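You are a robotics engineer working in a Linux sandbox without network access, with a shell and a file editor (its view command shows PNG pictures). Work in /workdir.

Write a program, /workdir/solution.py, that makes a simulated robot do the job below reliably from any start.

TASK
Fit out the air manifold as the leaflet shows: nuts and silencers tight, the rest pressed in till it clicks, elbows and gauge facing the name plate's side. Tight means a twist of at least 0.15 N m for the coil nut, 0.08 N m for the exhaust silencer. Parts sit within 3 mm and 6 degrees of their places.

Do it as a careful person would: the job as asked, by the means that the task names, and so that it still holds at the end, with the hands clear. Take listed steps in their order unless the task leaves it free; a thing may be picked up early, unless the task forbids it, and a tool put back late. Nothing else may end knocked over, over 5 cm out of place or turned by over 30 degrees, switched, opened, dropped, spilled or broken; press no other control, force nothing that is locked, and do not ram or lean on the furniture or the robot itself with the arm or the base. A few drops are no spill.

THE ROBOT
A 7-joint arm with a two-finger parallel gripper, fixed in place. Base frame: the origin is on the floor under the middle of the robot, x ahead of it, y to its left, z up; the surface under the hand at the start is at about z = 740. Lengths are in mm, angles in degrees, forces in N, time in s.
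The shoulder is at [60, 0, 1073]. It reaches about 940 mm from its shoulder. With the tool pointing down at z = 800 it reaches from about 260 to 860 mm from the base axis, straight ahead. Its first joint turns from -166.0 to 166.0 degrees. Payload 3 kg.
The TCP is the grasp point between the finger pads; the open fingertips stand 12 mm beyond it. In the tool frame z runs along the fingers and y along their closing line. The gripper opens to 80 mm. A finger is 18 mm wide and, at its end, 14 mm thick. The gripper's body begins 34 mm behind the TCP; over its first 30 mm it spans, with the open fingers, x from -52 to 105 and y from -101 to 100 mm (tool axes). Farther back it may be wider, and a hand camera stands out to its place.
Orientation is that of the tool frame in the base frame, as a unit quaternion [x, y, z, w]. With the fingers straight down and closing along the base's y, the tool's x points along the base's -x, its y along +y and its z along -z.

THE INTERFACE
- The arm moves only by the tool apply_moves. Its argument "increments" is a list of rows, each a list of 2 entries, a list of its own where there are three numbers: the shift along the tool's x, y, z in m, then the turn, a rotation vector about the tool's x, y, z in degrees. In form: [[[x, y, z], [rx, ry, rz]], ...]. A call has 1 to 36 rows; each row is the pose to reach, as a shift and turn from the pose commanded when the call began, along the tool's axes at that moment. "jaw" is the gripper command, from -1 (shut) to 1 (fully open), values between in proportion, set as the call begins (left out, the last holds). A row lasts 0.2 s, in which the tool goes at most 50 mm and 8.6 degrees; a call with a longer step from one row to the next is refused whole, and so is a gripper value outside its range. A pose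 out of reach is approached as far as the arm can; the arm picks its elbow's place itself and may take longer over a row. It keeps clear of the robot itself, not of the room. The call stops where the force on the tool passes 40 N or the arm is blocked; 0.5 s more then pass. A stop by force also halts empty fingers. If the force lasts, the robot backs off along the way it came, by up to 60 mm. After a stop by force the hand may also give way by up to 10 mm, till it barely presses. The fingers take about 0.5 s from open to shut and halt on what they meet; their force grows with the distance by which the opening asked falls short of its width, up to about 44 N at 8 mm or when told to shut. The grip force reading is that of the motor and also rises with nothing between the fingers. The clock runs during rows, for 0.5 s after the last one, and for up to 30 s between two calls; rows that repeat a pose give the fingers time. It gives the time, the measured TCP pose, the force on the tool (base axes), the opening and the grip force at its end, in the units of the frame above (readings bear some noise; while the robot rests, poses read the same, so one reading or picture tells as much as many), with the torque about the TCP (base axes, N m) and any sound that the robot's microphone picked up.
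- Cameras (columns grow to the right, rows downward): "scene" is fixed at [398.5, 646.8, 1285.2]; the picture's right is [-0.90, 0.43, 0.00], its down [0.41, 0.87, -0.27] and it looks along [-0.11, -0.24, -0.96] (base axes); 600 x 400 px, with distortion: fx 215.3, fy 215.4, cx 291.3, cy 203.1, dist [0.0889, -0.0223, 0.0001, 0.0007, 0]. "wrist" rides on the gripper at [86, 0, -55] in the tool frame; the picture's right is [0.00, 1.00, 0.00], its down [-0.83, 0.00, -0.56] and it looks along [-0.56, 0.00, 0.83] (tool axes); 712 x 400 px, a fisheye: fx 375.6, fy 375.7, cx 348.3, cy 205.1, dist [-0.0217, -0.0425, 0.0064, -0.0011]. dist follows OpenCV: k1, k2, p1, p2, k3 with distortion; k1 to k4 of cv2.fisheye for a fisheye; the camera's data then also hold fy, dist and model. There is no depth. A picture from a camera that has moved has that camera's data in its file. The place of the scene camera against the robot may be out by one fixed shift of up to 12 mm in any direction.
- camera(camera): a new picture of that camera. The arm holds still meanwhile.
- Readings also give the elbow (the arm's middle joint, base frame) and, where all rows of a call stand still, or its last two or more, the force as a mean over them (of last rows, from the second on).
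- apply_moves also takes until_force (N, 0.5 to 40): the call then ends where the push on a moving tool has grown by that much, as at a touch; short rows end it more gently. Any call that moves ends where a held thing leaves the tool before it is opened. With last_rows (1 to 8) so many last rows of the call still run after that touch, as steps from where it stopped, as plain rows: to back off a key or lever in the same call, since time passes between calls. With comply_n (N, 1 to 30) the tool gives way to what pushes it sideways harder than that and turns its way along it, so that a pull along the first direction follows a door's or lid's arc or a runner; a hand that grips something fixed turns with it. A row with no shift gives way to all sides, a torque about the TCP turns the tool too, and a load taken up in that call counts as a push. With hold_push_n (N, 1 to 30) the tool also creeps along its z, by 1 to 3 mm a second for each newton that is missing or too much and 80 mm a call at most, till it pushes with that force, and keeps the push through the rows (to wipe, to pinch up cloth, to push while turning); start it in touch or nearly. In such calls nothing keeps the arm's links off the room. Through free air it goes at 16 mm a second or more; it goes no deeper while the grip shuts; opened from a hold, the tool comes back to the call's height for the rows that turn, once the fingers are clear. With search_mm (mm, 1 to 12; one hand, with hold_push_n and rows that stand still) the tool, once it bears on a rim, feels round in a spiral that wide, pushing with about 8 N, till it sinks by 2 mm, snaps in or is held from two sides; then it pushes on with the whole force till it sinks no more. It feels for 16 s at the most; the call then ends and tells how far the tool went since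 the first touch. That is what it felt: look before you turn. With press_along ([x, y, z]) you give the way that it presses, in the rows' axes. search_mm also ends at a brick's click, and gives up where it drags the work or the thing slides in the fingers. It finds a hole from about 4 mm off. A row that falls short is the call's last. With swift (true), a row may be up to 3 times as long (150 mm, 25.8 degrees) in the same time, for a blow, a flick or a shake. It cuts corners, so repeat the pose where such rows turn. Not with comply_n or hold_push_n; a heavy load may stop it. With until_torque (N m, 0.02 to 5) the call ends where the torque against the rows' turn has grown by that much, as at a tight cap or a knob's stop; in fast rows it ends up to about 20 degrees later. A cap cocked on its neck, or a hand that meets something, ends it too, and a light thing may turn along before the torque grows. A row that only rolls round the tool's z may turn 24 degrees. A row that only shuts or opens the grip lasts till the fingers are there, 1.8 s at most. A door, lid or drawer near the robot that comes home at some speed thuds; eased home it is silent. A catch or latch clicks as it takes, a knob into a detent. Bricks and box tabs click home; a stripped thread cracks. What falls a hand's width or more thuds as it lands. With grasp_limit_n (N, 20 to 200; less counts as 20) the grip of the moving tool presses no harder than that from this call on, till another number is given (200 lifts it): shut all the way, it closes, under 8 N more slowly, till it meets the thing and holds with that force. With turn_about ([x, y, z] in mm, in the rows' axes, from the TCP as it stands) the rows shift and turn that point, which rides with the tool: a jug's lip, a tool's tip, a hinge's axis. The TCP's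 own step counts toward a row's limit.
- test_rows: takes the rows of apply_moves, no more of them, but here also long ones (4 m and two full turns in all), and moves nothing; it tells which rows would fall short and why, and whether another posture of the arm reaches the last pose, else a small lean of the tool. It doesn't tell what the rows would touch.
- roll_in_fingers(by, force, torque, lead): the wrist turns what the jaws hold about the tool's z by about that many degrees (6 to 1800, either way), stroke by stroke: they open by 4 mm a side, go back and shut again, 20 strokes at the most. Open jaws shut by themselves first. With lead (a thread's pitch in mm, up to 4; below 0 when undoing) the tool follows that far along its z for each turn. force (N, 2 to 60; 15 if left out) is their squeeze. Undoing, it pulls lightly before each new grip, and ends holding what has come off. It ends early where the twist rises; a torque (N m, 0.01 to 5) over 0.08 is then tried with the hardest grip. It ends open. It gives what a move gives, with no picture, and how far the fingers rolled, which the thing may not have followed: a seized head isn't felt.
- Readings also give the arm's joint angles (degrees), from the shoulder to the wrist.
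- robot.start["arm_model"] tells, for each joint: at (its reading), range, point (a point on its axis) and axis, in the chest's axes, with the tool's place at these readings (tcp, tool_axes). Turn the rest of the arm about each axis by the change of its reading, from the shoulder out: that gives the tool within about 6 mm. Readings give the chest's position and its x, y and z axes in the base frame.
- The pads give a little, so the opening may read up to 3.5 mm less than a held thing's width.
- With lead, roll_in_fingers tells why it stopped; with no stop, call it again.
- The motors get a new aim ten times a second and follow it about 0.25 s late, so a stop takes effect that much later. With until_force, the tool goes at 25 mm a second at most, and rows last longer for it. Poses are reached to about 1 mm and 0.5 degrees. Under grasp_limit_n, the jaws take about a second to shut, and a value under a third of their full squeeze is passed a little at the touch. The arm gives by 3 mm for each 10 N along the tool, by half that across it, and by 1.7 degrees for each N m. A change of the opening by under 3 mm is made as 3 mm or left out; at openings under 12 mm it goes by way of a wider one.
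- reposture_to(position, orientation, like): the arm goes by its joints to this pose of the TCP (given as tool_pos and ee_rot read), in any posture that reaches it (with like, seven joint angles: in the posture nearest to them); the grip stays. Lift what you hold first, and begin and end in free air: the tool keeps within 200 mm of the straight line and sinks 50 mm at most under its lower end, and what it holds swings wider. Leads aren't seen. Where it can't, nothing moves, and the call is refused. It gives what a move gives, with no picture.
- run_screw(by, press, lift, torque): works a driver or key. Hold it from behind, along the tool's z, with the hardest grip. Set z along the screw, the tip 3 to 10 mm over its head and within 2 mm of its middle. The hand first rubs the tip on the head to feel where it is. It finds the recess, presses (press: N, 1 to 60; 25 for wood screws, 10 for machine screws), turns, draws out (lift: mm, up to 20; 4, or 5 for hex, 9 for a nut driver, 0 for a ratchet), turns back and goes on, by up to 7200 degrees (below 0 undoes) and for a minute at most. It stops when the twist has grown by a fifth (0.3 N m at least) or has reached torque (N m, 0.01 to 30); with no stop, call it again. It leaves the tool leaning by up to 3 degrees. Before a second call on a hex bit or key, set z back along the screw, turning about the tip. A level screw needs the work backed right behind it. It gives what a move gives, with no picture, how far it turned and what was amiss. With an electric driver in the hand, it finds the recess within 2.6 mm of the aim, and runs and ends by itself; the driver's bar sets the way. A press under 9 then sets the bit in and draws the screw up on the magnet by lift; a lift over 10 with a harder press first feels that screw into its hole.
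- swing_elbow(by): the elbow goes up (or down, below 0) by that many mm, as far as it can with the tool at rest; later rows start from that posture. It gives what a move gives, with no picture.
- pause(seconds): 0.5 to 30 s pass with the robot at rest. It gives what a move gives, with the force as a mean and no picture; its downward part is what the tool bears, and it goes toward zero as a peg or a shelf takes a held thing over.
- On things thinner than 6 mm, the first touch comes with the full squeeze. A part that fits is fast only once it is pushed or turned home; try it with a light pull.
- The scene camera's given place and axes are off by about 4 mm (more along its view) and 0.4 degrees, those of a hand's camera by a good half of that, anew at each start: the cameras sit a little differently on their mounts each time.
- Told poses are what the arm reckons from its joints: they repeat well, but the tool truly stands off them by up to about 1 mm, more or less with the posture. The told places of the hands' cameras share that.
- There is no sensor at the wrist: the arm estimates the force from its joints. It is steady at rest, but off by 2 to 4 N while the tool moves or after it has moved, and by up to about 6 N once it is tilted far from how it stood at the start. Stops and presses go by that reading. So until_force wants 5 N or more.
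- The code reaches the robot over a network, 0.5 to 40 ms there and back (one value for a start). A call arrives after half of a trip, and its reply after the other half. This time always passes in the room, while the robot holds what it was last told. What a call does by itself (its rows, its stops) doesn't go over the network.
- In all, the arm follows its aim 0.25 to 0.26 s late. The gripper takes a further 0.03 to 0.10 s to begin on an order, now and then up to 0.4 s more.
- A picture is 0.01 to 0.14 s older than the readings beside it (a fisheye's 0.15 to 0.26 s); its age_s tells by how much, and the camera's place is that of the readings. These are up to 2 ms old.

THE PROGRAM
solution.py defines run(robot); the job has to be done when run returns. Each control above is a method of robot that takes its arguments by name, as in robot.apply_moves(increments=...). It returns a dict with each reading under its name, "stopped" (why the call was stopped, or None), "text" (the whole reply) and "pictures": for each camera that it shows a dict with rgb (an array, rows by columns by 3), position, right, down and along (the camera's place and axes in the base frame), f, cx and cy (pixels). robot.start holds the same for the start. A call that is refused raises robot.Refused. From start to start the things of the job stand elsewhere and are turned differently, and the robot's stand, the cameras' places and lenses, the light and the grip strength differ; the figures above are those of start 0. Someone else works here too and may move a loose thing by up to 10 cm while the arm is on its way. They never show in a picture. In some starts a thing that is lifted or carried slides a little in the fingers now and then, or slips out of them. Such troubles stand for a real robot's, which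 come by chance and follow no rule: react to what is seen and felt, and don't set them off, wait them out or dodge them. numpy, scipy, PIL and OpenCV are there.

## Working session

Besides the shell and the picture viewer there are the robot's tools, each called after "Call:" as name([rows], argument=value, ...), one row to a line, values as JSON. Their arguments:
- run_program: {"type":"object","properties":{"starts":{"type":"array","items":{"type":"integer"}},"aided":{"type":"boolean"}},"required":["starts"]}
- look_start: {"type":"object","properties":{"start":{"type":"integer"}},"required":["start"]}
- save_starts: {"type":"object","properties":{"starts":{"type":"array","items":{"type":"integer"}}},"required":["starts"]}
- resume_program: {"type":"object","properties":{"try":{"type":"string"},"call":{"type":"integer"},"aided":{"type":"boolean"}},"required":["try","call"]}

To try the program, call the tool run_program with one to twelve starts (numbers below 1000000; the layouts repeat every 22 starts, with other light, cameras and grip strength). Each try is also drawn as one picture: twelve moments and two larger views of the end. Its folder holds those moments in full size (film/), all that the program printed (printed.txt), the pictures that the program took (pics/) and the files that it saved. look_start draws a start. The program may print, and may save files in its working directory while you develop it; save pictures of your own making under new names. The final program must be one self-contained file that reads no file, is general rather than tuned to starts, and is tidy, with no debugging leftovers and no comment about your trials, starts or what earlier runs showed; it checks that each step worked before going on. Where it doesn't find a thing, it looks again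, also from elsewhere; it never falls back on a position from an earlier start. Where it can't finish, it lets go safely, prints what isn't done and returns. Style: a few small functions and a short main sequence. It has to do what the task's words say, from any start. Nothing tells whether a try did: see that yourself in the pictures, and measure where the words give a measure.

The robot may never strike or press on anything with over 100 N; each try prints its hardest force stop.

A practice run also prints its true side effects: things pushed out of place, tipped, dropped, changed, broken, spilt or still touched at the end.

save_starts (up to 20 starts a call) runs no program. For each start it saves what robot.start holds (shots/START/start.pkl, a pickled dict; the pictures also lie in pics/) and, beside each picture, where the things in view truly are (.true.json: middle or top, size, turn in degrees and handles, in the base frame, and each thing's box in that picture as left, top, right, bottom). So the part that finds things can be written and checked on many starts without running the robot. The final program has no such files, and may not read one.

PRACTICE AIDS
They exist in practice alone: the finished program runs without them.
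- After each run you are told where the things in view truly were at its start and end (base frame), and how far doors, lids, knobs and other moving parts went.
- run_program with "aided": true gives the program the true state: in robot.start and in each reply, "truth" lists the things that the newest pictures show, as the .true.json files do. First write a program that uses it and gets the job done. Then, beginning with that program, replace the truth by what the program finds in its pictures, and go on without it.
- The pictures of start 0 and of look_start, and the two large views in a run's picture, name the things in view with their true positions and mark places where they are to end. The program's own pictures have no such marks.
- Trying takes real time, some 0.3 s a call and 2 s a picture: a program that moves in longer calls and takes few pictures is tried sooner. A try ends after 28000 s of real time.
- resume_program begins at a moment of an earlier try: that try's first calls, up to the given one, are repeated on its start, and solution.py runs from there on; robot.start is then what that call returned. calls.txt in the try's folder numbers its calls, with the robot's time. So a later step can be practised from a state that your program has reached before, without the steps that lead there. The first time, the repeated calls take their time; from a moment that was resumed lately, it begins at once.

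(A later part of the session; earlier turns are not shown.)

Call:
run_program(starts=[22,23,24,25,26,27,28,29,30,31,32])

```text
start 22: the program ran to its end; ended at 39 s after 37 calls; force stops 0; side effects: none; picture: runs/008_start22/film.png
truly, at the start (base frame, mm): manifold block middle [475.0, 332.0, 777.0], turned -42.0 degrees; solenoid coil middle [819.0, -17.0, 756.0], turned -111.0 degrees; solenoid coil middle [484.0, 163.0, 756.0], turned -170.0 degrees; solenoid coil middle [725.0, -45.0, 756.0], turned -166.0 degrees; coil nut middle [740.0, 363.0, 746.0], turned 96.0 degrees; coil plug middle [885.0, 271.0, 753.0], turned 83.0 degrees; elbow fitting middle [290.0, 440.0, 747.0], turned 149.0 degrees; blanking cap middle [340.0, 722.0, 747.0], turned 71.0 degrees; coil nut middle [616.0, 178.0, 746.0], turned -101.0 degrees; coil plug middle [535.0, 17.0, 753.0], turned -17.0 degrees; elbow fitting middle [301.0, 810.0, 747.0], turned -144.0 degrees; blanking cap middle [162.0, 485.0, 747.0], turned -19.0 degrees; coil nut middle [744.0, 30.0, 746.0], turned 70.0 degrees; coil plug middle [570.0, 431.0, 753.0], turned 135.0 degrees; elbow fitting middle [218.0, 395.0, 747.0], turned 91.0 degrees; blanking cap middle [126.0, 445.0, 747.0], turned -77.0 degrees
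truly, at the end (base frame, mm): manifold block middle [475.0, 332.0, 777.0], turned -42.0 degrees; solenoid coil middle [819.0, -17.0, 756.0], turned -111.0 degrees; solenoid coil middle [484.0, 163.0, 756.0], turned -170.0 degrees; solenoid coil middle [725.0, -45.0, 756.0], turned -166.0 degrees; coil nut middle [740.0, 363.0, 746.0], turned 96.0 degrees; coil plug middle [885.0, 271.0, 753.0], turned 83.0 degrees; elbow fitting middle [290.0, 440.0, 747.0], turned 149.0 degrees; blanking cap middle [340.0, 722.0, 747.0], turned 71.0 degrees; coil nut middle [616.0, 178.0, 746.0], turned -101.0 degrees; coil plug middle [535.0, 17.0, 753.0], turned -17.0 degrees; elbow fitting middle [301.0, 810.0, 747.0], turned -144.0 degrees; blanking cap middle [162.0, 485.0, 747.0], turned -19.0 degrees; coil nut middle [744.0, 30.0, 746.0], turned 70.0 degrees; coil plug middle [570.0, 431.0, 753.0], turned 135.0 degrees; elbow fitting middle [218.0, 395.0, 747.0], turned 91.0 degrees; blanking cap middle [126.0, 445.0, 747.0], turned -77.0 degrees

start 23: the program ran to its end; ended at 36 s after 37 calls; force stops 0; side effects: none; picture: runs/008_start23/film.png
truly, at the start (base frame, mm): manifold block middle [491.0, 532.0, 777.0], turned -67.0 degrees; solenoid coil middle [621.0, 149.0, 756.0], turned 32.0 degrees; solenoid coil middle [401.0, 358.0, 756.0], turned 106.0 degrees; solenoid coil middle [454.0, 269.0, 756.0], turned 174.0 degrees; coil nut middle [582.0, 51.0, 746.0], turned 160.0 degrees; coil plug middle [665.0, 279.0, 753.0], turned -60.0 degrees; elbow fitting middle [289.0, 538.0, 747.0], turned 35.0 degrees; blanking cap middle [366.0, 712.0, 747.0], turned -44.0 degrees; coil nut middle [379.0, 426.0, 746.0], turned 48.0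 degrees; coil plug middle [732.0, 115.0, 753.0], turned -116.0 degrees; elbow fitting middle [348.0, 750.0, 747.0], turned -50.0 degrees; blanking cap middle [171.0, 443.0, 747.0], turned -53.0 degrees; coil nut middle [543.0, 187.0, 746.0], turned 99.0 degrees; coil plug middle [605.0, 336.0, 753.0], turned 39.0 degrees; elbow fitting middle [240.0, 468.0, 747.0], turned 105.0 degrees; blanking cap middle [126.0, 637.0, 747.0], turned -85.0 degrees
truly, at the end (base frame, mm): manifold block middle [491.0, 532.0, 777.0], turned -67.0 degrees; solenoid coil middle [621.0, 149.0, 756.0], turned 32.0 degrees; solenoid coil middle [401.0, 358.0, 756.0], turned 106.0 degrees; solenoid coil middle [454.0, 269.0, 756.0], turned 174.0 degrees; coil nut middle [582.0, 51.0, 746.0], turned 160.0 degrees; coil plug middle [665.0, 279.0, 753.0], turned -60.0 degrees; elbow fitting middle [289.0, 538.0, 747.0], turned 35.0 degrees; blanking cap middle [366.0, 712.0, 747.0], turned -44.0 degrees; coil nut middle [379.0, 426.0, 746.0], turned 48.0 degrees; coil plug middle [732.0, 115.0, 753.0], turned -116.0 degrees; elbow fitting middle [348.0, 750.0, 747.0], turned -50.0 degrees; blanking cap middle [171.0, 443.0, 747.0], turned -53.0 degrees; coil nut middle [543.0, 187.0, 746.0], turned 99.0 degrees; coil plug middle [605.0, 336.0, 753.0], turned 39.0 degrees; elbow fitting middle [240.0, 468.0, 747.0], turned 105.0 degrees; blanking cap middle [126.0, 637.0, 747.0], turned -85.0 degrees

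start 24: the program ran to its end; ended at 39 s after 37 calls; force stops 0; side effects: none; picture: runs/008_start24/film.png
truly, at the start (base frame, mm): manifold block middle [565.0, 120.0, 777.0], turned -90.0 degrees; solenoid coil middle [320.0, 65.0, 756.0], turned -126.0 degrees; solenoid coil middle [360.0, -35.0, 756.0], turned -135.0 degrees; solenoid coil middle [419.0, -296.0, 756.0], turned 28.0 degrees; coil nut middle [477.0, 201.0, 746.0], turned 42.0 degrees; coil plug middle [743.0, -155.0, 753.0], turned -57.0 degrees; elbow fitting middle [331.0, 451.0, 747.0], turned -144.0 degrees; blanking cap middle [717.0, 446.0, 747.0], turned 129.0 degrees; coil nut middle [478.0, 141.0, 746.0], turned 112.0 degrees; coil plug middle [400.0, 85.0, 753.0], turned 44.0 degrees; elbow fitting middle [623.0, 316.0, 747.0], turned -129.0 degrees; blanking cap middle [286.0, 261.0, 747.0], turned -65.0 degrees; coil nut middle [662.0, -372.0, 746.0], turned -178.0 degrees; coil plug middle [348.0, -138.0, 753.0], turned -117.0 degrees; elbow fitting middle [690.0, 525.0, 747.0], turned 53.0 degrees; blanking cap middle [406.0, 303.0, 747.0], turned 68.0 degrees
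truly, at the end (base frame, mm): manifold block middle [565.0, 120.0, 777.0], turned -90.0 degrees; solenoid coil middle [320.0, 65.0, 756.0], turned -126.0 degrees; solenoid coil middle [360.0, -35.0, 756.0], turned -135.0 degrees; solenoid coil middle [419.0, -296.0, 756.0], turned 28.0 degrees; coil nut middle [477.0, 201.0, 746.0], turned 42.0 degrees; coil plug middle [743.0, -155.0, 753.0], turned -57.0 degrees; elbow fitting middle [331.0, 451.0, 747.0], turned -144.0 degrees; blanking cap middle [717.0, 446.0, 747.0], turned 129.0 degrees; coil nut middle [478.0, 141.0, 746.0], turned 112.0 degrees; coil plug middle [400.0, 85.0, 753.0], turned 44.0 degrees; elbow fitting middle [623.0, 316.0, 747.0], turned -129.0 degrees; blanking cap middle [286.0, 261.0, 747.0], turned -65.0 degrees; coil nut middle [662.0, -372.0, 746.0], turned -178.0 degrees; coil plug middle [348.0, -138.0, 753.0], turned -117.0 degrees; elbow fitting middle [690.0, 525.0, 747.0], turned 53.0 degrees; blanking cap middle [406.0, 303.0, 747.0], turned 68.0 degrees

start 25: the program ran to its end; ended at 40 s after 37 calls; force stops 0; side effects: none; picture: runs/008_start25/film.png
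truly, at the start (base frame, mm): manifold block middle [413.0, 397.0, 777.0], turned 123.0 degrees; solenoid coil middle [823.0, 310.0, 756.0], turned -72.0 degrees; solenoid coil middle [486.0, 151.0, 756.0], turned 52.0 degrees; solenoid coil middle [780.0, 104.0, 756.0], turned -177.0 degrees; coil nut middle [622.0, 266.0, 746.0], turned 35.0 degrees; coil plug middle [585.0, 473.0, 753.0], turned 145.0 degrees; elbow fitting middle [201.0, 400.0, 747.0], turned 98.0 degrees; blanking cap middle [399.0, 739.0, 747.0], turned -123.0 degrees; coil nut middle [552.0, 234.0, 746.0], turned -103.0 degrees; coil plug middle [852.0, 182.0, 753.0], turned 180.0 degrees; elbow fitting middle [70.0, 559.0, 747.0], turned -1.0 degrees; blanking cap middle [539.0, 522.0, 747.0], turned -177.0 degrees; coil nut middle [641.0, 413.0, 746.0], turned 61.0 degrees; coil plug middle [645.0, 174.0, 753.0], turned 37.0 degrees; elbow fitting middle [388.0, 799.0, 747.0], turned -65.0 degrees; blanking cap middle [145.0, 817.0, 747.0], turned 97.0 degrees
truly, at the end (base frame, mm): manifold block middle [413.0, 397.0, 777.0], turned 123.0 degrees; solenoid coil middle [823.0, 310.0, 756.0], turned -72.0 degrees; solenoid coil middle [486.0, 151.0, 756.0], turned 52.0 degrees; solenoid coil middle [780.0, 104.0, 756.0], turned -177.0 degrees; coil nut middle [622.0, 266.0, 746.0], turned 35.0 degrees; coil plug middle [585.0, 473.0, 753.0], turned 145.0 degrees; elbow fitting middle [201.0, 400.0, 747.0], turned 98.0 degrees; blanking cap middle [399.0, 739.0, 747.0], turned -123.0 degrees; coil nut middle [552.0, 234.0, 746.0], turned -103.0 degrees; coil plug middle [852.0, 182.0, 753.0], turned 180.0 degrees; elbow fitting middle [70.0, 559.0, 747.0], turned -1.0 degrees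; blanking cap middle [539.0, 522.0, 747.0], turned -177.0 degrees; coil nut middle [641.0, 413.0, 746.0], turned 61.0 degrees; coil plug middle [645.0, 174.0, 753.0], turned 37.0 degrees; elbow fitting middle [388.0, 799.0, 747.0], turned -65.0 degrees; blanking cap middle [145.0, 817.0, 747.0], turned 97.0 degrees

start 26: the program ran to its end; ended at 37 s after 37 calls; force stops 0; side effects: none; picture: runs/008_start26/film.png
truly, at the start (base frame, mm): manifold block middle [95.0, 606.0, 777.0], turned -37.0 degrees; solenoid coil middle [563.0, 197.0, 756.0], turned 135.0 degrees; solenoid coil middle [583.0, 340.0, 756.0], turned -43.0 degrees; solenoid coil middle [446.0, 199.0, 756.0], turned 84.0 degrees; coil nut middle [464.0, 472.0, 746.0], turned -177.0 degrees; coil plug middle [539.0, 108.0, 753.0], turned 143.0 degrees; elbow fitting middle [264.0, 611.0, 747.0], turned -8.0 degrees; blanking cap middle [-2.0, 783.0, 747.0], turned 153.0 degrees; coil nut middle [526.0, 241.0, 746.0], turned -48.0 degrees; coil plug middle [473.0, 319.0, 753.0], turned -160.0 degrees; elbow fitting middle [389.0, 722.0, 747.0], turned 158.0 degrees; blanking cap middle [287.0, 833.0, 747.0], turned -99.0 degrees; coil nut middle [497.0, 530.0, 746.0], turned -71.0 degrees; coil plug middle [516.0, 399.0, 753.0], turned -172.0 degrees; elbow fitting middle [344.0, 779.0, 747.0], turned 142.0 degrees; blanking cap middle [375.0, 589.0, 747.0], turned 96.0 degrees
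truly, at the end (base frame, mm): manifold block middle [95.0, 606.0, 777.0], turned -37.0 degrees; solenoid coil middle [563.0, 197.0, 756.0], turned 135.0 degrees; solenoid coil middle [583.0, 340.0, 756.0], turned -43.0 degrees; solenoid coil middle [446.0, 199.0, 756.0], turned 84.0 degrees; coil nut middle [464.0, 472.0, 746.0], turned -177.0 degrees; coil plug middle [539.0, 108.0, 753.0], turned 143.0 degrees; elbow fitting middle [264.0, 611.0, 747.0], turned -8.0 degrees; blanking cap middle [-2.0, 783.0, 747.0], turned 153.0 degrees; coil nut middle [526.0, 241.0, 746.0], turned -48.0 degrees; coil plug middle [473.0, 319.0, 753.0], turned -160.0 degrees; elbow fitting middle [389.0, 722.0, 747.0], turned 158.0 degrees; blanking cap middle [287.0, 833.0, 747.0], turned -99.0 degrees; coil nut middle [497.0, 530.0, 746.0], turned -71.0 degrees; coil plug middle [516.0, 399.0, 753.0], turned -172.0 degrees; elbow fitting middle [344.0, 779.0, 747.0], turned 142.0 degrees; blanking cap middle [375.0, 589.0, 747.0], turned 96.0 degrees

start 27: the program ran to its end; ended at 38 s after 37 calls; force stops 0; side effects: none; picture: runs/008_start27/film.png
truly, at the start (base frame, mm): manifold block middle [412.0, 484.0, 777.0], turned -134.0 degrees; solenoid coil middle [410.0, 330.0, 756.0], turned -151.0 degrees; solenoid coil middle [427.0, 135.0, 756.0], turned 67.0 degrees; solenoid coil middle [487.0, 391.0, 756.0], turned -157.0 degrees; coil nut middle [336.0, 215.0, 746.0], turned 125.0 degrees; coil plug middle [583.0, 248.0, 753.0], turned -149.0 degrees; elbow fitting middle [377.0, 667.0, 747.0], turned 77.0 degrees; blanking cap middle [342.0, 780.0, 747.0], turned 139.0 degrees; coil nut middle [565.0, 457.0, 746.0], turned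 -27.0 degrees; coil plug middle [641.0, 412.0, 753.0], turned 83.0 degrees; elbow fitting middle [298.0, 718.0, 747.0], turned -131.0 degrees; blanking cap middle [196.0, 501.0, 747.0], turned -92.0 degrees; coil nut middle [479.0, 185.0, 746.0], turned 44.0 degrees; coil plug middle [534.0, 302.0, 753.0], turned -69.0 degrees; elbow fitting middle [292.0, 529.0, 747.0], turned 16.0 degrees; blanking cap middle [206.0, 331.0, 747.0], turned 77.0 degrees
truly, at the end (base frame, mm): manifold block middle [412.0, 484.0, 777.0], turned -134.0 degrees; solenoid coil middle [410.0, 330.0, 756.0], turned -151.0 degrees; solenoid coil middle [427.0, 135.0, 756.0], turned 67.0 degrees; solenoid coil middle [487.0, 391.0, 756.0], turned -157.0 degrees; coil nut middle [336.0, 215.0, 746.0], turned 125.0 degrees; coil plug middle [583.0, 248.0, 753.0], turned -149.0 degrees; elbow fitting middle [377.0, 667.0, 747.0], turned 77.0 degrees; blanking cap middle [342.0, 780.0, 747.0], turned 139.0 degrees; coil nut middle [565.0, 457.0, 746.0], turned -27.0 degrees; coil plug middle [641.0, 412.0, 753.0], turned 83.0 degrees; elbow fitting middle [298.0, 718.0, 747.0], turned -131.0 degrees; blanking cap middle [196.0, 501.0, 747.0], turned -92.0 degrees; coil nut middle [479.0, 185.0, 746.0], turned 44.0 degrees; coil plug middle [534.0, 302.0, 753.0], turned -69.0 degrees; elbow fitting middle [292.0, 529.0, 747.0], turned 16.0 degrees; blanking cap middle [206.0, 331.0, 747.0], turned 77.0 degrees

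start 28: the program ran to its end; ended at 38 s after 37 calls; force stops 0; side effects: none; picture: runs/008_start28/film.png
truly, at the start (base frame, mm): manifold block middle [473.0, 433.0, 777.0], turned -38.0 degrees; solenoid coil middle [385.0, 126.0, 756.0], turned 6.0 degrees; solenoid coil middle [689.0, 309.0, 756.0], turned -112.0 degrees; solenoid coil middle [665.0, 17.0, 756.0], turned 79.0 degrees; coil nut middle [529.0, 90.0, 746.0], turned 177.0 degrees; coil plug middle [494.0, -2.0, 753.0], turned -58.0 degrees; elbow fitting middle [207.0, 470.0, 747.0], turned -99.0 degrees; blanking cap middle [69.0, 504.0, 747.0], turned -22.0 degrees; coil nut middle [822.0, 316.0, 746.0], turned 67.0 degrees; coil plug middle [386.0, 301.0, 753.0], turned 13.0 degrees; elbow fitting middle [220.0, 806.0, 747.0], turned 97.0 degrees; blanking cap middle [283.0, 440.0, 747.0], turned -143.0 degrees; coil nut middle [463.0, 291.0, 746.0], turned -102.0 degrees; coil plug middle [675.0, 103.0, 753.0], turned -49.0 degrees; elbow fitting middle [403.0, 350.0, 747.0], turned -132.0 degrees; blanking cap middle [229.0, 251.0, 747.0], turned 21.0 degrees
truly, at the end (base frame, mm): manifold block middle [473.0, 433.0, 777.0], turned -38.0 degrees; solenoid coil middle [385.0, 126.0, 756.0], turned 6.0 degrees; solenoid coil middle [689.0, 309.0, 756.0], turned -112.0 degrees; solenoid coil middle [665.0, 17.0, 756.0], turned 79.0 degrees; coil nut middle [529.0, 90.0, 746.0], turned 177.0 degrees; coil plug middle [494.0, -2.0, 753.0], turned -58.0 degrees; elbow fitting middle [207.0, 470.0, 747.0], turned -99.0 degrees; blanking cap middle [69.0, 504.0, 747.0], turned -22.0 degrees; coil nut middle [822.0, 316.0, 746.0], turned 67.0 degrees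; coil plug middle [386.0, 301.0, 753.0], turned 13.0 degrees; elbow fitting middle [220.0, 806.0, 747.0], turned 97.0 degrees; blanking cap middle [283.0, 440.0, 747.0], turned -143.0 degrees; coil nut middle [463.0, 291.0, 746.0], turned -102.0 degrees; coil plug middle [675.0, 103.0, 753.0], turned -49.0 degrees; elbow fitting middle [403.0, 350.0, 747.0], turned -132.0 degrees; blanking cap middle [229.0, 251.0, 747.0], turned 21.0 degrees

start 29: the program ran to its end; ended at 41 s after 37 calls; force stops 0; side effects: none; picture: runs/008_start29/film.png
truly, at the start (base frame, mm): manifold block middle [675.0, -14.0, 777.0], turned 84.0 degrees; solenoid coil middle [440.0, 18.0, 756.0], turned 82.0 degrees; solenoid coil middle [758.0, -219.0, 756.0], turned -4.0 degrees; solenoid coil middle [505.0, -81.0, 756.0], turned 50.0 degrees; coil nut middle [422.0, -230.0, 746.0], turned 136.0 degrees; coil plug middle [499.0, -229.0, 753.0], turned -35.0 degrees; elbow fitting middle [795.0, 280.0, 747.0], turned 106.0 degrees; blanking cap middle [505.0, 184.0, 747.0], turned -147.0 degrees; coil nut middle [811.0, -260.0, 746.0], turned 111.0 degrees; coil plug middle [583.0, -446.0, 753.0], turned 75.0 degrees; elbow fitting middle [700.0, 347.0, 747.0], turned -94.0 degrees; blanking cap middle [406.0, 233.0, 747.0], turned -2.0 degrees; coil nut middle [779.0, -66.0, 746.0], turned -16.0 degrees; coil plug middle [572.0, -327.0, 753.0], turned -18.0 degrees; elbow fitting middle [536.0, 108.0, 747.0], turned 12.0 degrees; blanking cap middle [399.0, 65.0, 747.0], turned -151.0 degrees
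truly, at the end (base frame, mm): manifold block middle [675.0, -14.0, 777.0], turned 84.0 degrees; solenoid coil middle [440.0, 18.0, 756.0], turned 82.0 degrees; solenoid coil middle [758.0, -219.0, 756.0], turned -4.0 degrees; solenoid coil middle [505.0, -81.0, 756.0], turned 50.0 degrees; coil nut middle [422.0, -230.0, 746.0], turned 136.0 degrees; coil plug middle [499.0, -229.0, 753.0], turned -35.0 degrees; elbow fitting middle [795.0, 280.0, 747.0], turned 106.0 degrees; blanking cap middle [505.0, 184.0, 747.0], turned -147.0 degrees; coil nut middle [811.0, -260.0, 746.0], turned 111.0 degrees; coil plug middle [583.0, -446.0, 753.0], turned 75.0 degrees; elbow fitting middle [700.0, 347.0, 747.0], turned -94.0 degrees; blanking cap middle [406.0, 233.0, 747.0], turned -2.0 degrees; coil nut middle [779.0, -66.0, 746.0], turned -16.0 degrees; coil plug middle [572.0, -327.0, 753.0], turned -18.0 degrees; elbow fitting middle [536.0, 108.0, 747.0], turned 12.0 degrees; blanking cap middle [399.0, 65.0, 747.0], turned -151.0 degrees

start 30: the program ran to its end; ended at 37 s after 37 calls; force stops 0; side effects: none; picture: runs/008_start30/film.png
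truly, at the start (base frame, mm): manifold block middle [330.0, 383.0, 777.0], turned 136.0 degrees; solenoid coil middle [798.0, 162.0, 756.0], turned -154.0 degrees; solenoid coil middle [755.0, 402.0, 756.0], turned 36.0 degrees; solenoid coil middle [483.0, 431.0, 756.0], turned 153.0 degrees; coil nut middle [609.0, 427.0, 746.0], turned -19.0 degrees; coil plug middle [612.0, 330.0, 753.0], turned -41.0 degrees; elbow fitting middle [213.0, 750.0, 747.0], turned 84.0 degrees; blanking cap middle [362.0, 624.0, 747.0], turned -28.0 degrees; coil nut middle [544.0, 291.0, 746.0], turned -72.0 degrees; coil plug middle [622.0, 522.0, 753.0], turned 29.0 degrees; elbow fitting middle [47.0, 650.0, 747.0], turned -111.0 degrees; blanking cap middle [394.0, 741.0, 747.0], turned -72.0 degrees; coil nut middle [458.0, 159.0, 746.0], turned -18.0 degrees; coil plug middle [471.0, 512.0, 753.0], turned -27.0 degrees; elbow fitting middle [22.0, 591.0, 747.0], turned -129.0 degrees; blanking cap middle [171.0, 789.0, 747.0], turned -146.0 degrees
truly, at the end (base frame, mm): manifold block middle [330.0, 383.0, 777.0], turned 136.0 degrees; solenoid coil middle [798.0, 162.0, 756.0], turned -154.0 degrees; solenoid coil middle [755.0, 402.0, 756.0], turned 36.0 degrees; solenoid coil middle [483.0, 431.0, 756.0], turned 153.0 degrees; coil nut middle [609.0, 427.0, 746.0], turned -19.0 degrees; coil plug middle [612.0, 330.0, 753.0], turned -41.0 degrees; elbow fitting middle [213.0, 750.0, 747.0], turned 84.0 degrees; blanking cap middle [362.0, 624.0, 747.0], turned -28.0 degrees; coil nut middle [544.0, 291.0, 746.0], turned -72.0 degrees; coil plug middle [622.0, 522.0, 753.0], turned 29.0 degrees; elbow fitting middle [47.0, 650.0, 747.0], turned -111.0 degrees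; blanking cap middle [394.0, 741.0, 747.0], turned -72.0 degrees; coil nut middle [458.0, 159.0, 746.0], turned -18.0 degrees; coil plug middle [471.0, 512.0, 753.0], turned -27.0 degrees; elbow fitting middle [22.0, 591.0, 747.0], turned -129.0 degrees; blanking cap middle [171.0, 789.0, 747.0], turned -146.0 degrees

start 31: the program ran to its end; ended at 39 s after 37 calls; force stops 0; side effects: none; picture: runs/008_start31/film.png
truly, at the start (base frame, mm): manifold block middle [453.0, 541.0, 777.0], turned -57.0 degrees; solenoid coil middle [493.0, 329.0, 756.0], turned 20.0 degrees; solenoid coil middle [727.0, 349.0, 756.0], turned -89.0 degrees; solenoid coil middle [512.0, 117.0, 756.0], turned -19.0 degrees; coil nut middle [516.0, 258.0, 746.0], turned -54.0 degrees; coil plug middle [413.0, 276.0, 753.0], turned 43.0 degrees; elbow fitting middle [346.0, 461.0, 747.0], turned 81.0 degrees; blanking cap middle [85.0, 488.0, 747.0], turned -101.0 degrees; coil nut middle [419.0, 399.0, 746.0], turned -96.0 degrees; coil plug middle [619.0, 225.0, 753.0], turned 124.0 degrees; elbow fitting middle [-23.0, 799.0, 747.0], turned 33.0 degrees; blanking cap middle [259.0, 543.0, 747.0], turned 109.0 degrees; coil nut middle [622.0, 429.0, 746.0], turned -117.0 degrees; coil plug middle [633.0, 142.0, 753.0], turned 143.0 degrees; elbow fitting middle [29.0, 545.0, 747.0], turned -93.0 degrees; pressure gauge middle [305.0, 375.0, 750.0], turned -92.0 degrees
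truly, at the end (base frame, mm): manifold block middle [453.0, 541.0, 777.0], turned -57.0 degrees; solenoid coil middle [493.0, 329.0, 756.0], turned 20.0 degrees; solenoid coil middle [727.0, 349.0, 756.0], turned -89.0 degrees; solenoid coil middle [512.0, 117.0, 756.0], turned -19.0 degrees; coil nut middle [516.0, 258.0, 746.0], turned -54.0 degrees; coil plug middle [413.0, 276.0, 753.0], turned 43.0 degrees; elbow fitting middle [346.0, 461.0, 747.0], turned 81.0 degrees; blanking cap middle [85.0, 488.0, 747.0], turned -101.0 degrees; coil nut middle [419.0, 399.0, 746.0], turned -96.0 degrees; coil plug middle [619.0, 225.0, 753.0], turned 124.0 degrees; elbow fitting middle [-23.0, 799.0, 747.0], turned 33.0 degrees; blanking cap middle [259.0, 543.0, 747.0], turned 109.0 degrees; coil nut middle [622.0, 429.0, 746.0], turned -117.0 degrees; coil plug middle [633.0, 142.0, 753.0], turned 143.0 degrees; elbow fitting middle [29.0, 545.0, 747.0], turned -93.0 degrees; blanking cap middle [338.0, 820.0, 747.0], turned -130.0 degrees

start 32: the program ran to its end; ended at 38 s after 37 calls; force stops 0; side effects: none; picture: runs/008_start32/film.png
truly, at the start (base frame, mm): manifold block middle [326.0, 353.0, 777.0], turned -50.0 degrees; solenoid coil middle [481.0, 514.0, 756.0], turned -146.0 degrees; solenoid coil middle [618.0, 480.0, 756.0], turned 67.0 degrees; solenoid coil middle [509.0, 239.0, 756.0], turned -18.0 degrees; coil nut middle [519.0, 572.0, 746.0], turned 2.0 degrees; coil plug middle [697.0, 196.0, 753.0], turned 13.0 degrees; elbow fitting middle [402.0, 735.0, 747.0], turned -49.0 degrees; blanking cap middle [192.0, 558.0, 747.0], turned -7.0 degrees; coil nut middle [600.0, 194.0, 746.0], turned -126.0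 degrees; coil plug middle [833.0, 243.0, 753.0], turned 91.0 degrees; elbow fitting middle [42.0, 752.0, 747.0], turned -156.0 degrees; blanking cap middle [355.0, 470.0, 747.0], turned -114.0 degrees; coil nut middle [479.0, 381.0, 746.0], turned -166.0 degrees; coil plug middle [826.0, 399.0, 753.0], turned 36.0 degrees; elbow fitting middle [422.0, 599.0, 747.0], turned -6.0 degrees; blanking cap middle [474.0, 666.0, 747.0], turned -128.0 degrees
truly, at the end (base frame, mm): manifold block middle [326.0, 353.0, 777.0], turned -50.0 degrees; solenoid coil middle [481.0, 514.0, 756.0], turned -146.0 degrees; solenoid coil middle [618.0, 480.0, 756.0], turned 67.0 degrees; solenoid coil middle [509.0, 239.0, 756.0], turned -18.0 degrees; coil nut middle [519.0, 572.0, 746.0], turned 2.0 degrees; coil plug middle [697.0, 196.0, 753.0], turned 13.0 degrees; elbow fitting middle [402.0, 735.0, 747.0], turned -49.0 degrees; blanking cap middle [192.0, 558.0, 747.0], turned -7.0 degrees; coil nut middle [600.0, 194.0, 746.0], turned -126.0 degrees; coil plug middle [833.0, 243.0, 753.0], turned 91.0 degrees; elbow fitting middle [42.0, 752.0, 747.0], turned -156.0 degrees; blanking cap middle [355.0, 470.0, 747.0], turned -114.0 degrees; coil nut middle [479.0, 381.0, 746.0], turned -166.0 degrees; coil plug middle [826.0, 399.0, 753.0], turned 36.0 degrees; elbow fitting middle [422.0, 599.0, 747.0], turned -6.0 degrees; blanking cap middle [474.0, 666.0, 747.0], turned -128.0 degrees
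```

```bash
cd /workdir; ls; ls dev dev/src runs; wc -l dev/src/*; cat dev/src/a_geometry.py dev/src/b_shapes.py
```

```text
dev
pics
runs
shots
solution.py
start0
dev:
cam.py
h.py
kin.py
lib0.py
m1.py
m2.py
src
t_dims.py
t_dims2.py
t_ik.py

dev/src:
a_geometry.py
b_shapes.py
c_view.py
e_arm.py

runs:
003_start2
004_start2
005_start2
006_start5
007_start2
008_start22
008_start23
008_start24
008_start25
008_start26
008_start27
008_start28
008_start29
008_start30
008_start31
008_start32
   60 dev/src/a_geometry.py
   47 dev/src/b_shapes.py
   73 dev/src/c_view.py
   68 dev/src/e_arm.py
  248 total
"""Fits out the air manifold in the leaflet's order.

Lengths are in mm, angles in degrees; a pose is a 4 x 4 matrix in the base frame.
"""
import cv2
import numpy as np
from scipy.spatial import ConvexHull
from scipy.spatial.transform import Rotation

# ---------------------------------------------------------------- poses

X, Y, Z = np.eye(3)
norm = np.linalg.norm
inv = np.linalg.inv


def pose(place=(0, 0, 0), axes=np.eye(3)):
    T = np.eye(4)
    T[:3, :3], T[:3, 3] = axes, place
    return T


def shift(x=0.0, y=0.0, z=0.0):
    return pose((x, y, z))


def turn(axis, angle=1.0):
    return pose(axes=cv2.Rodrigues(np.radians(np.multiply(axis, float(angle))))[0])


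def carry(T, points):
    return np.asarray(points, float) @ T[:3, :3].T + T[:3, 3]


def nudged(T, twist):
    """T shifted by twist[:3] and turned about its own origin by twist[3:]."""
    return pose(T[:3, 3] + twist[:3], (turn(twist[3:]) @ T)[:3, :3])


def twist_between(A, B):
    rotation = Rotation.from_matrix(B[:3, :3] @ A[:3, :3].T)
    return np.r_[B[:3, 3] - A[:3, 3], rotation.as_rotvec(degrees=True)]


def heading(v):
    return np.degrees(np.arctan2(v[1], v[0]))


def unit(v):
    return v / np.maximum(norm(v, axis=-1, keepdims=True), 1e-9)


def angle_between(a, b):
    return np.degrees(np.arccos(np.clip(unit(a) @ unit(b), -1, 1)))


def wrapped(angle):
    return (angle + 180) % 360 - 180


# ---------------------------------------------------------------- shapes

class Solid:
    """A convex piece of one colour, with points spread along its edges."""

    def __init__(self, colour, corners, T=np.eye(4), step=1.0):
        self.colour, self.corners = colour, carry(T, corners)
        hull = ConvexHull(self.corners)
        self.planes = np.unique(hull.equations.round(4), axis=0)
        samples = []
        for i, (facet, others) in enumerate(zip(hull.simplices, hull.neighbors)):
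            for k, j in enumerate(others):
                n1, n2 = hull.equations[i, :3], hull.equations[j, :3]
                if i < j and n1 @ n2 < 0.999:
                    a, b = self.corners[np.delete(facet, k)]
                    count = max(1, round(norm(b - a) / step))
                    samples += [(a + (b - a) * (s + 0.5) / count, unit(b - a), n1, n2) for s in range(count)]
        self.edges = np.array(samples)

    def depth(self, eye, rays):
        """How far each ray runs till it meets the solid."""
        slope = rays @ self.planes[:, :3].T
        t = -(self.planes[:, :3] @ eye + self.planes[:, 3]) / np.where(slope == 0, 1e-12, slope)
        enter, leave = np.where(slope < 0, t, 0).max(1), np.where(slope >= 0, t, np.inf).min(1)
        return np.where(enter < leave, enter, np.inf)

    def distance(self, points):
        return (points @ self.planes[:, :3].T + self.planes[:, 3]).max(1)


def rod(colour, *rings, sides=20, at=np.eye(4)):
    """A round or many-sided bar along z; each ring is (z, width)."""
    a = np.arange(sides) * 2 * np.pi / sides
    return Solid(colour, [(w / 2 * np.cos(t), w / 2 * np.sin(t), z) for z, w in rings for t in a], at)


def box(colour, xs, ys, zs, bevel=(0, 0, 0), step=1.0):
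    corners = np.array([(x, y, z) for x in xs for y in ys for z in zs], float)
    inward = np.sign(corners.mean(0) - corners) * bevel
    return Solid(colour, np.vstack([corners + inward * (1 - np.eye(3)[k]) for k in range(3) if bevel[k]]
                                   or [corners]), step=step)


def hole(width, x, y, z):
    return rod("hole", (z - 0.1, width), (z + 0.05, width), at=shift(x, y))
```

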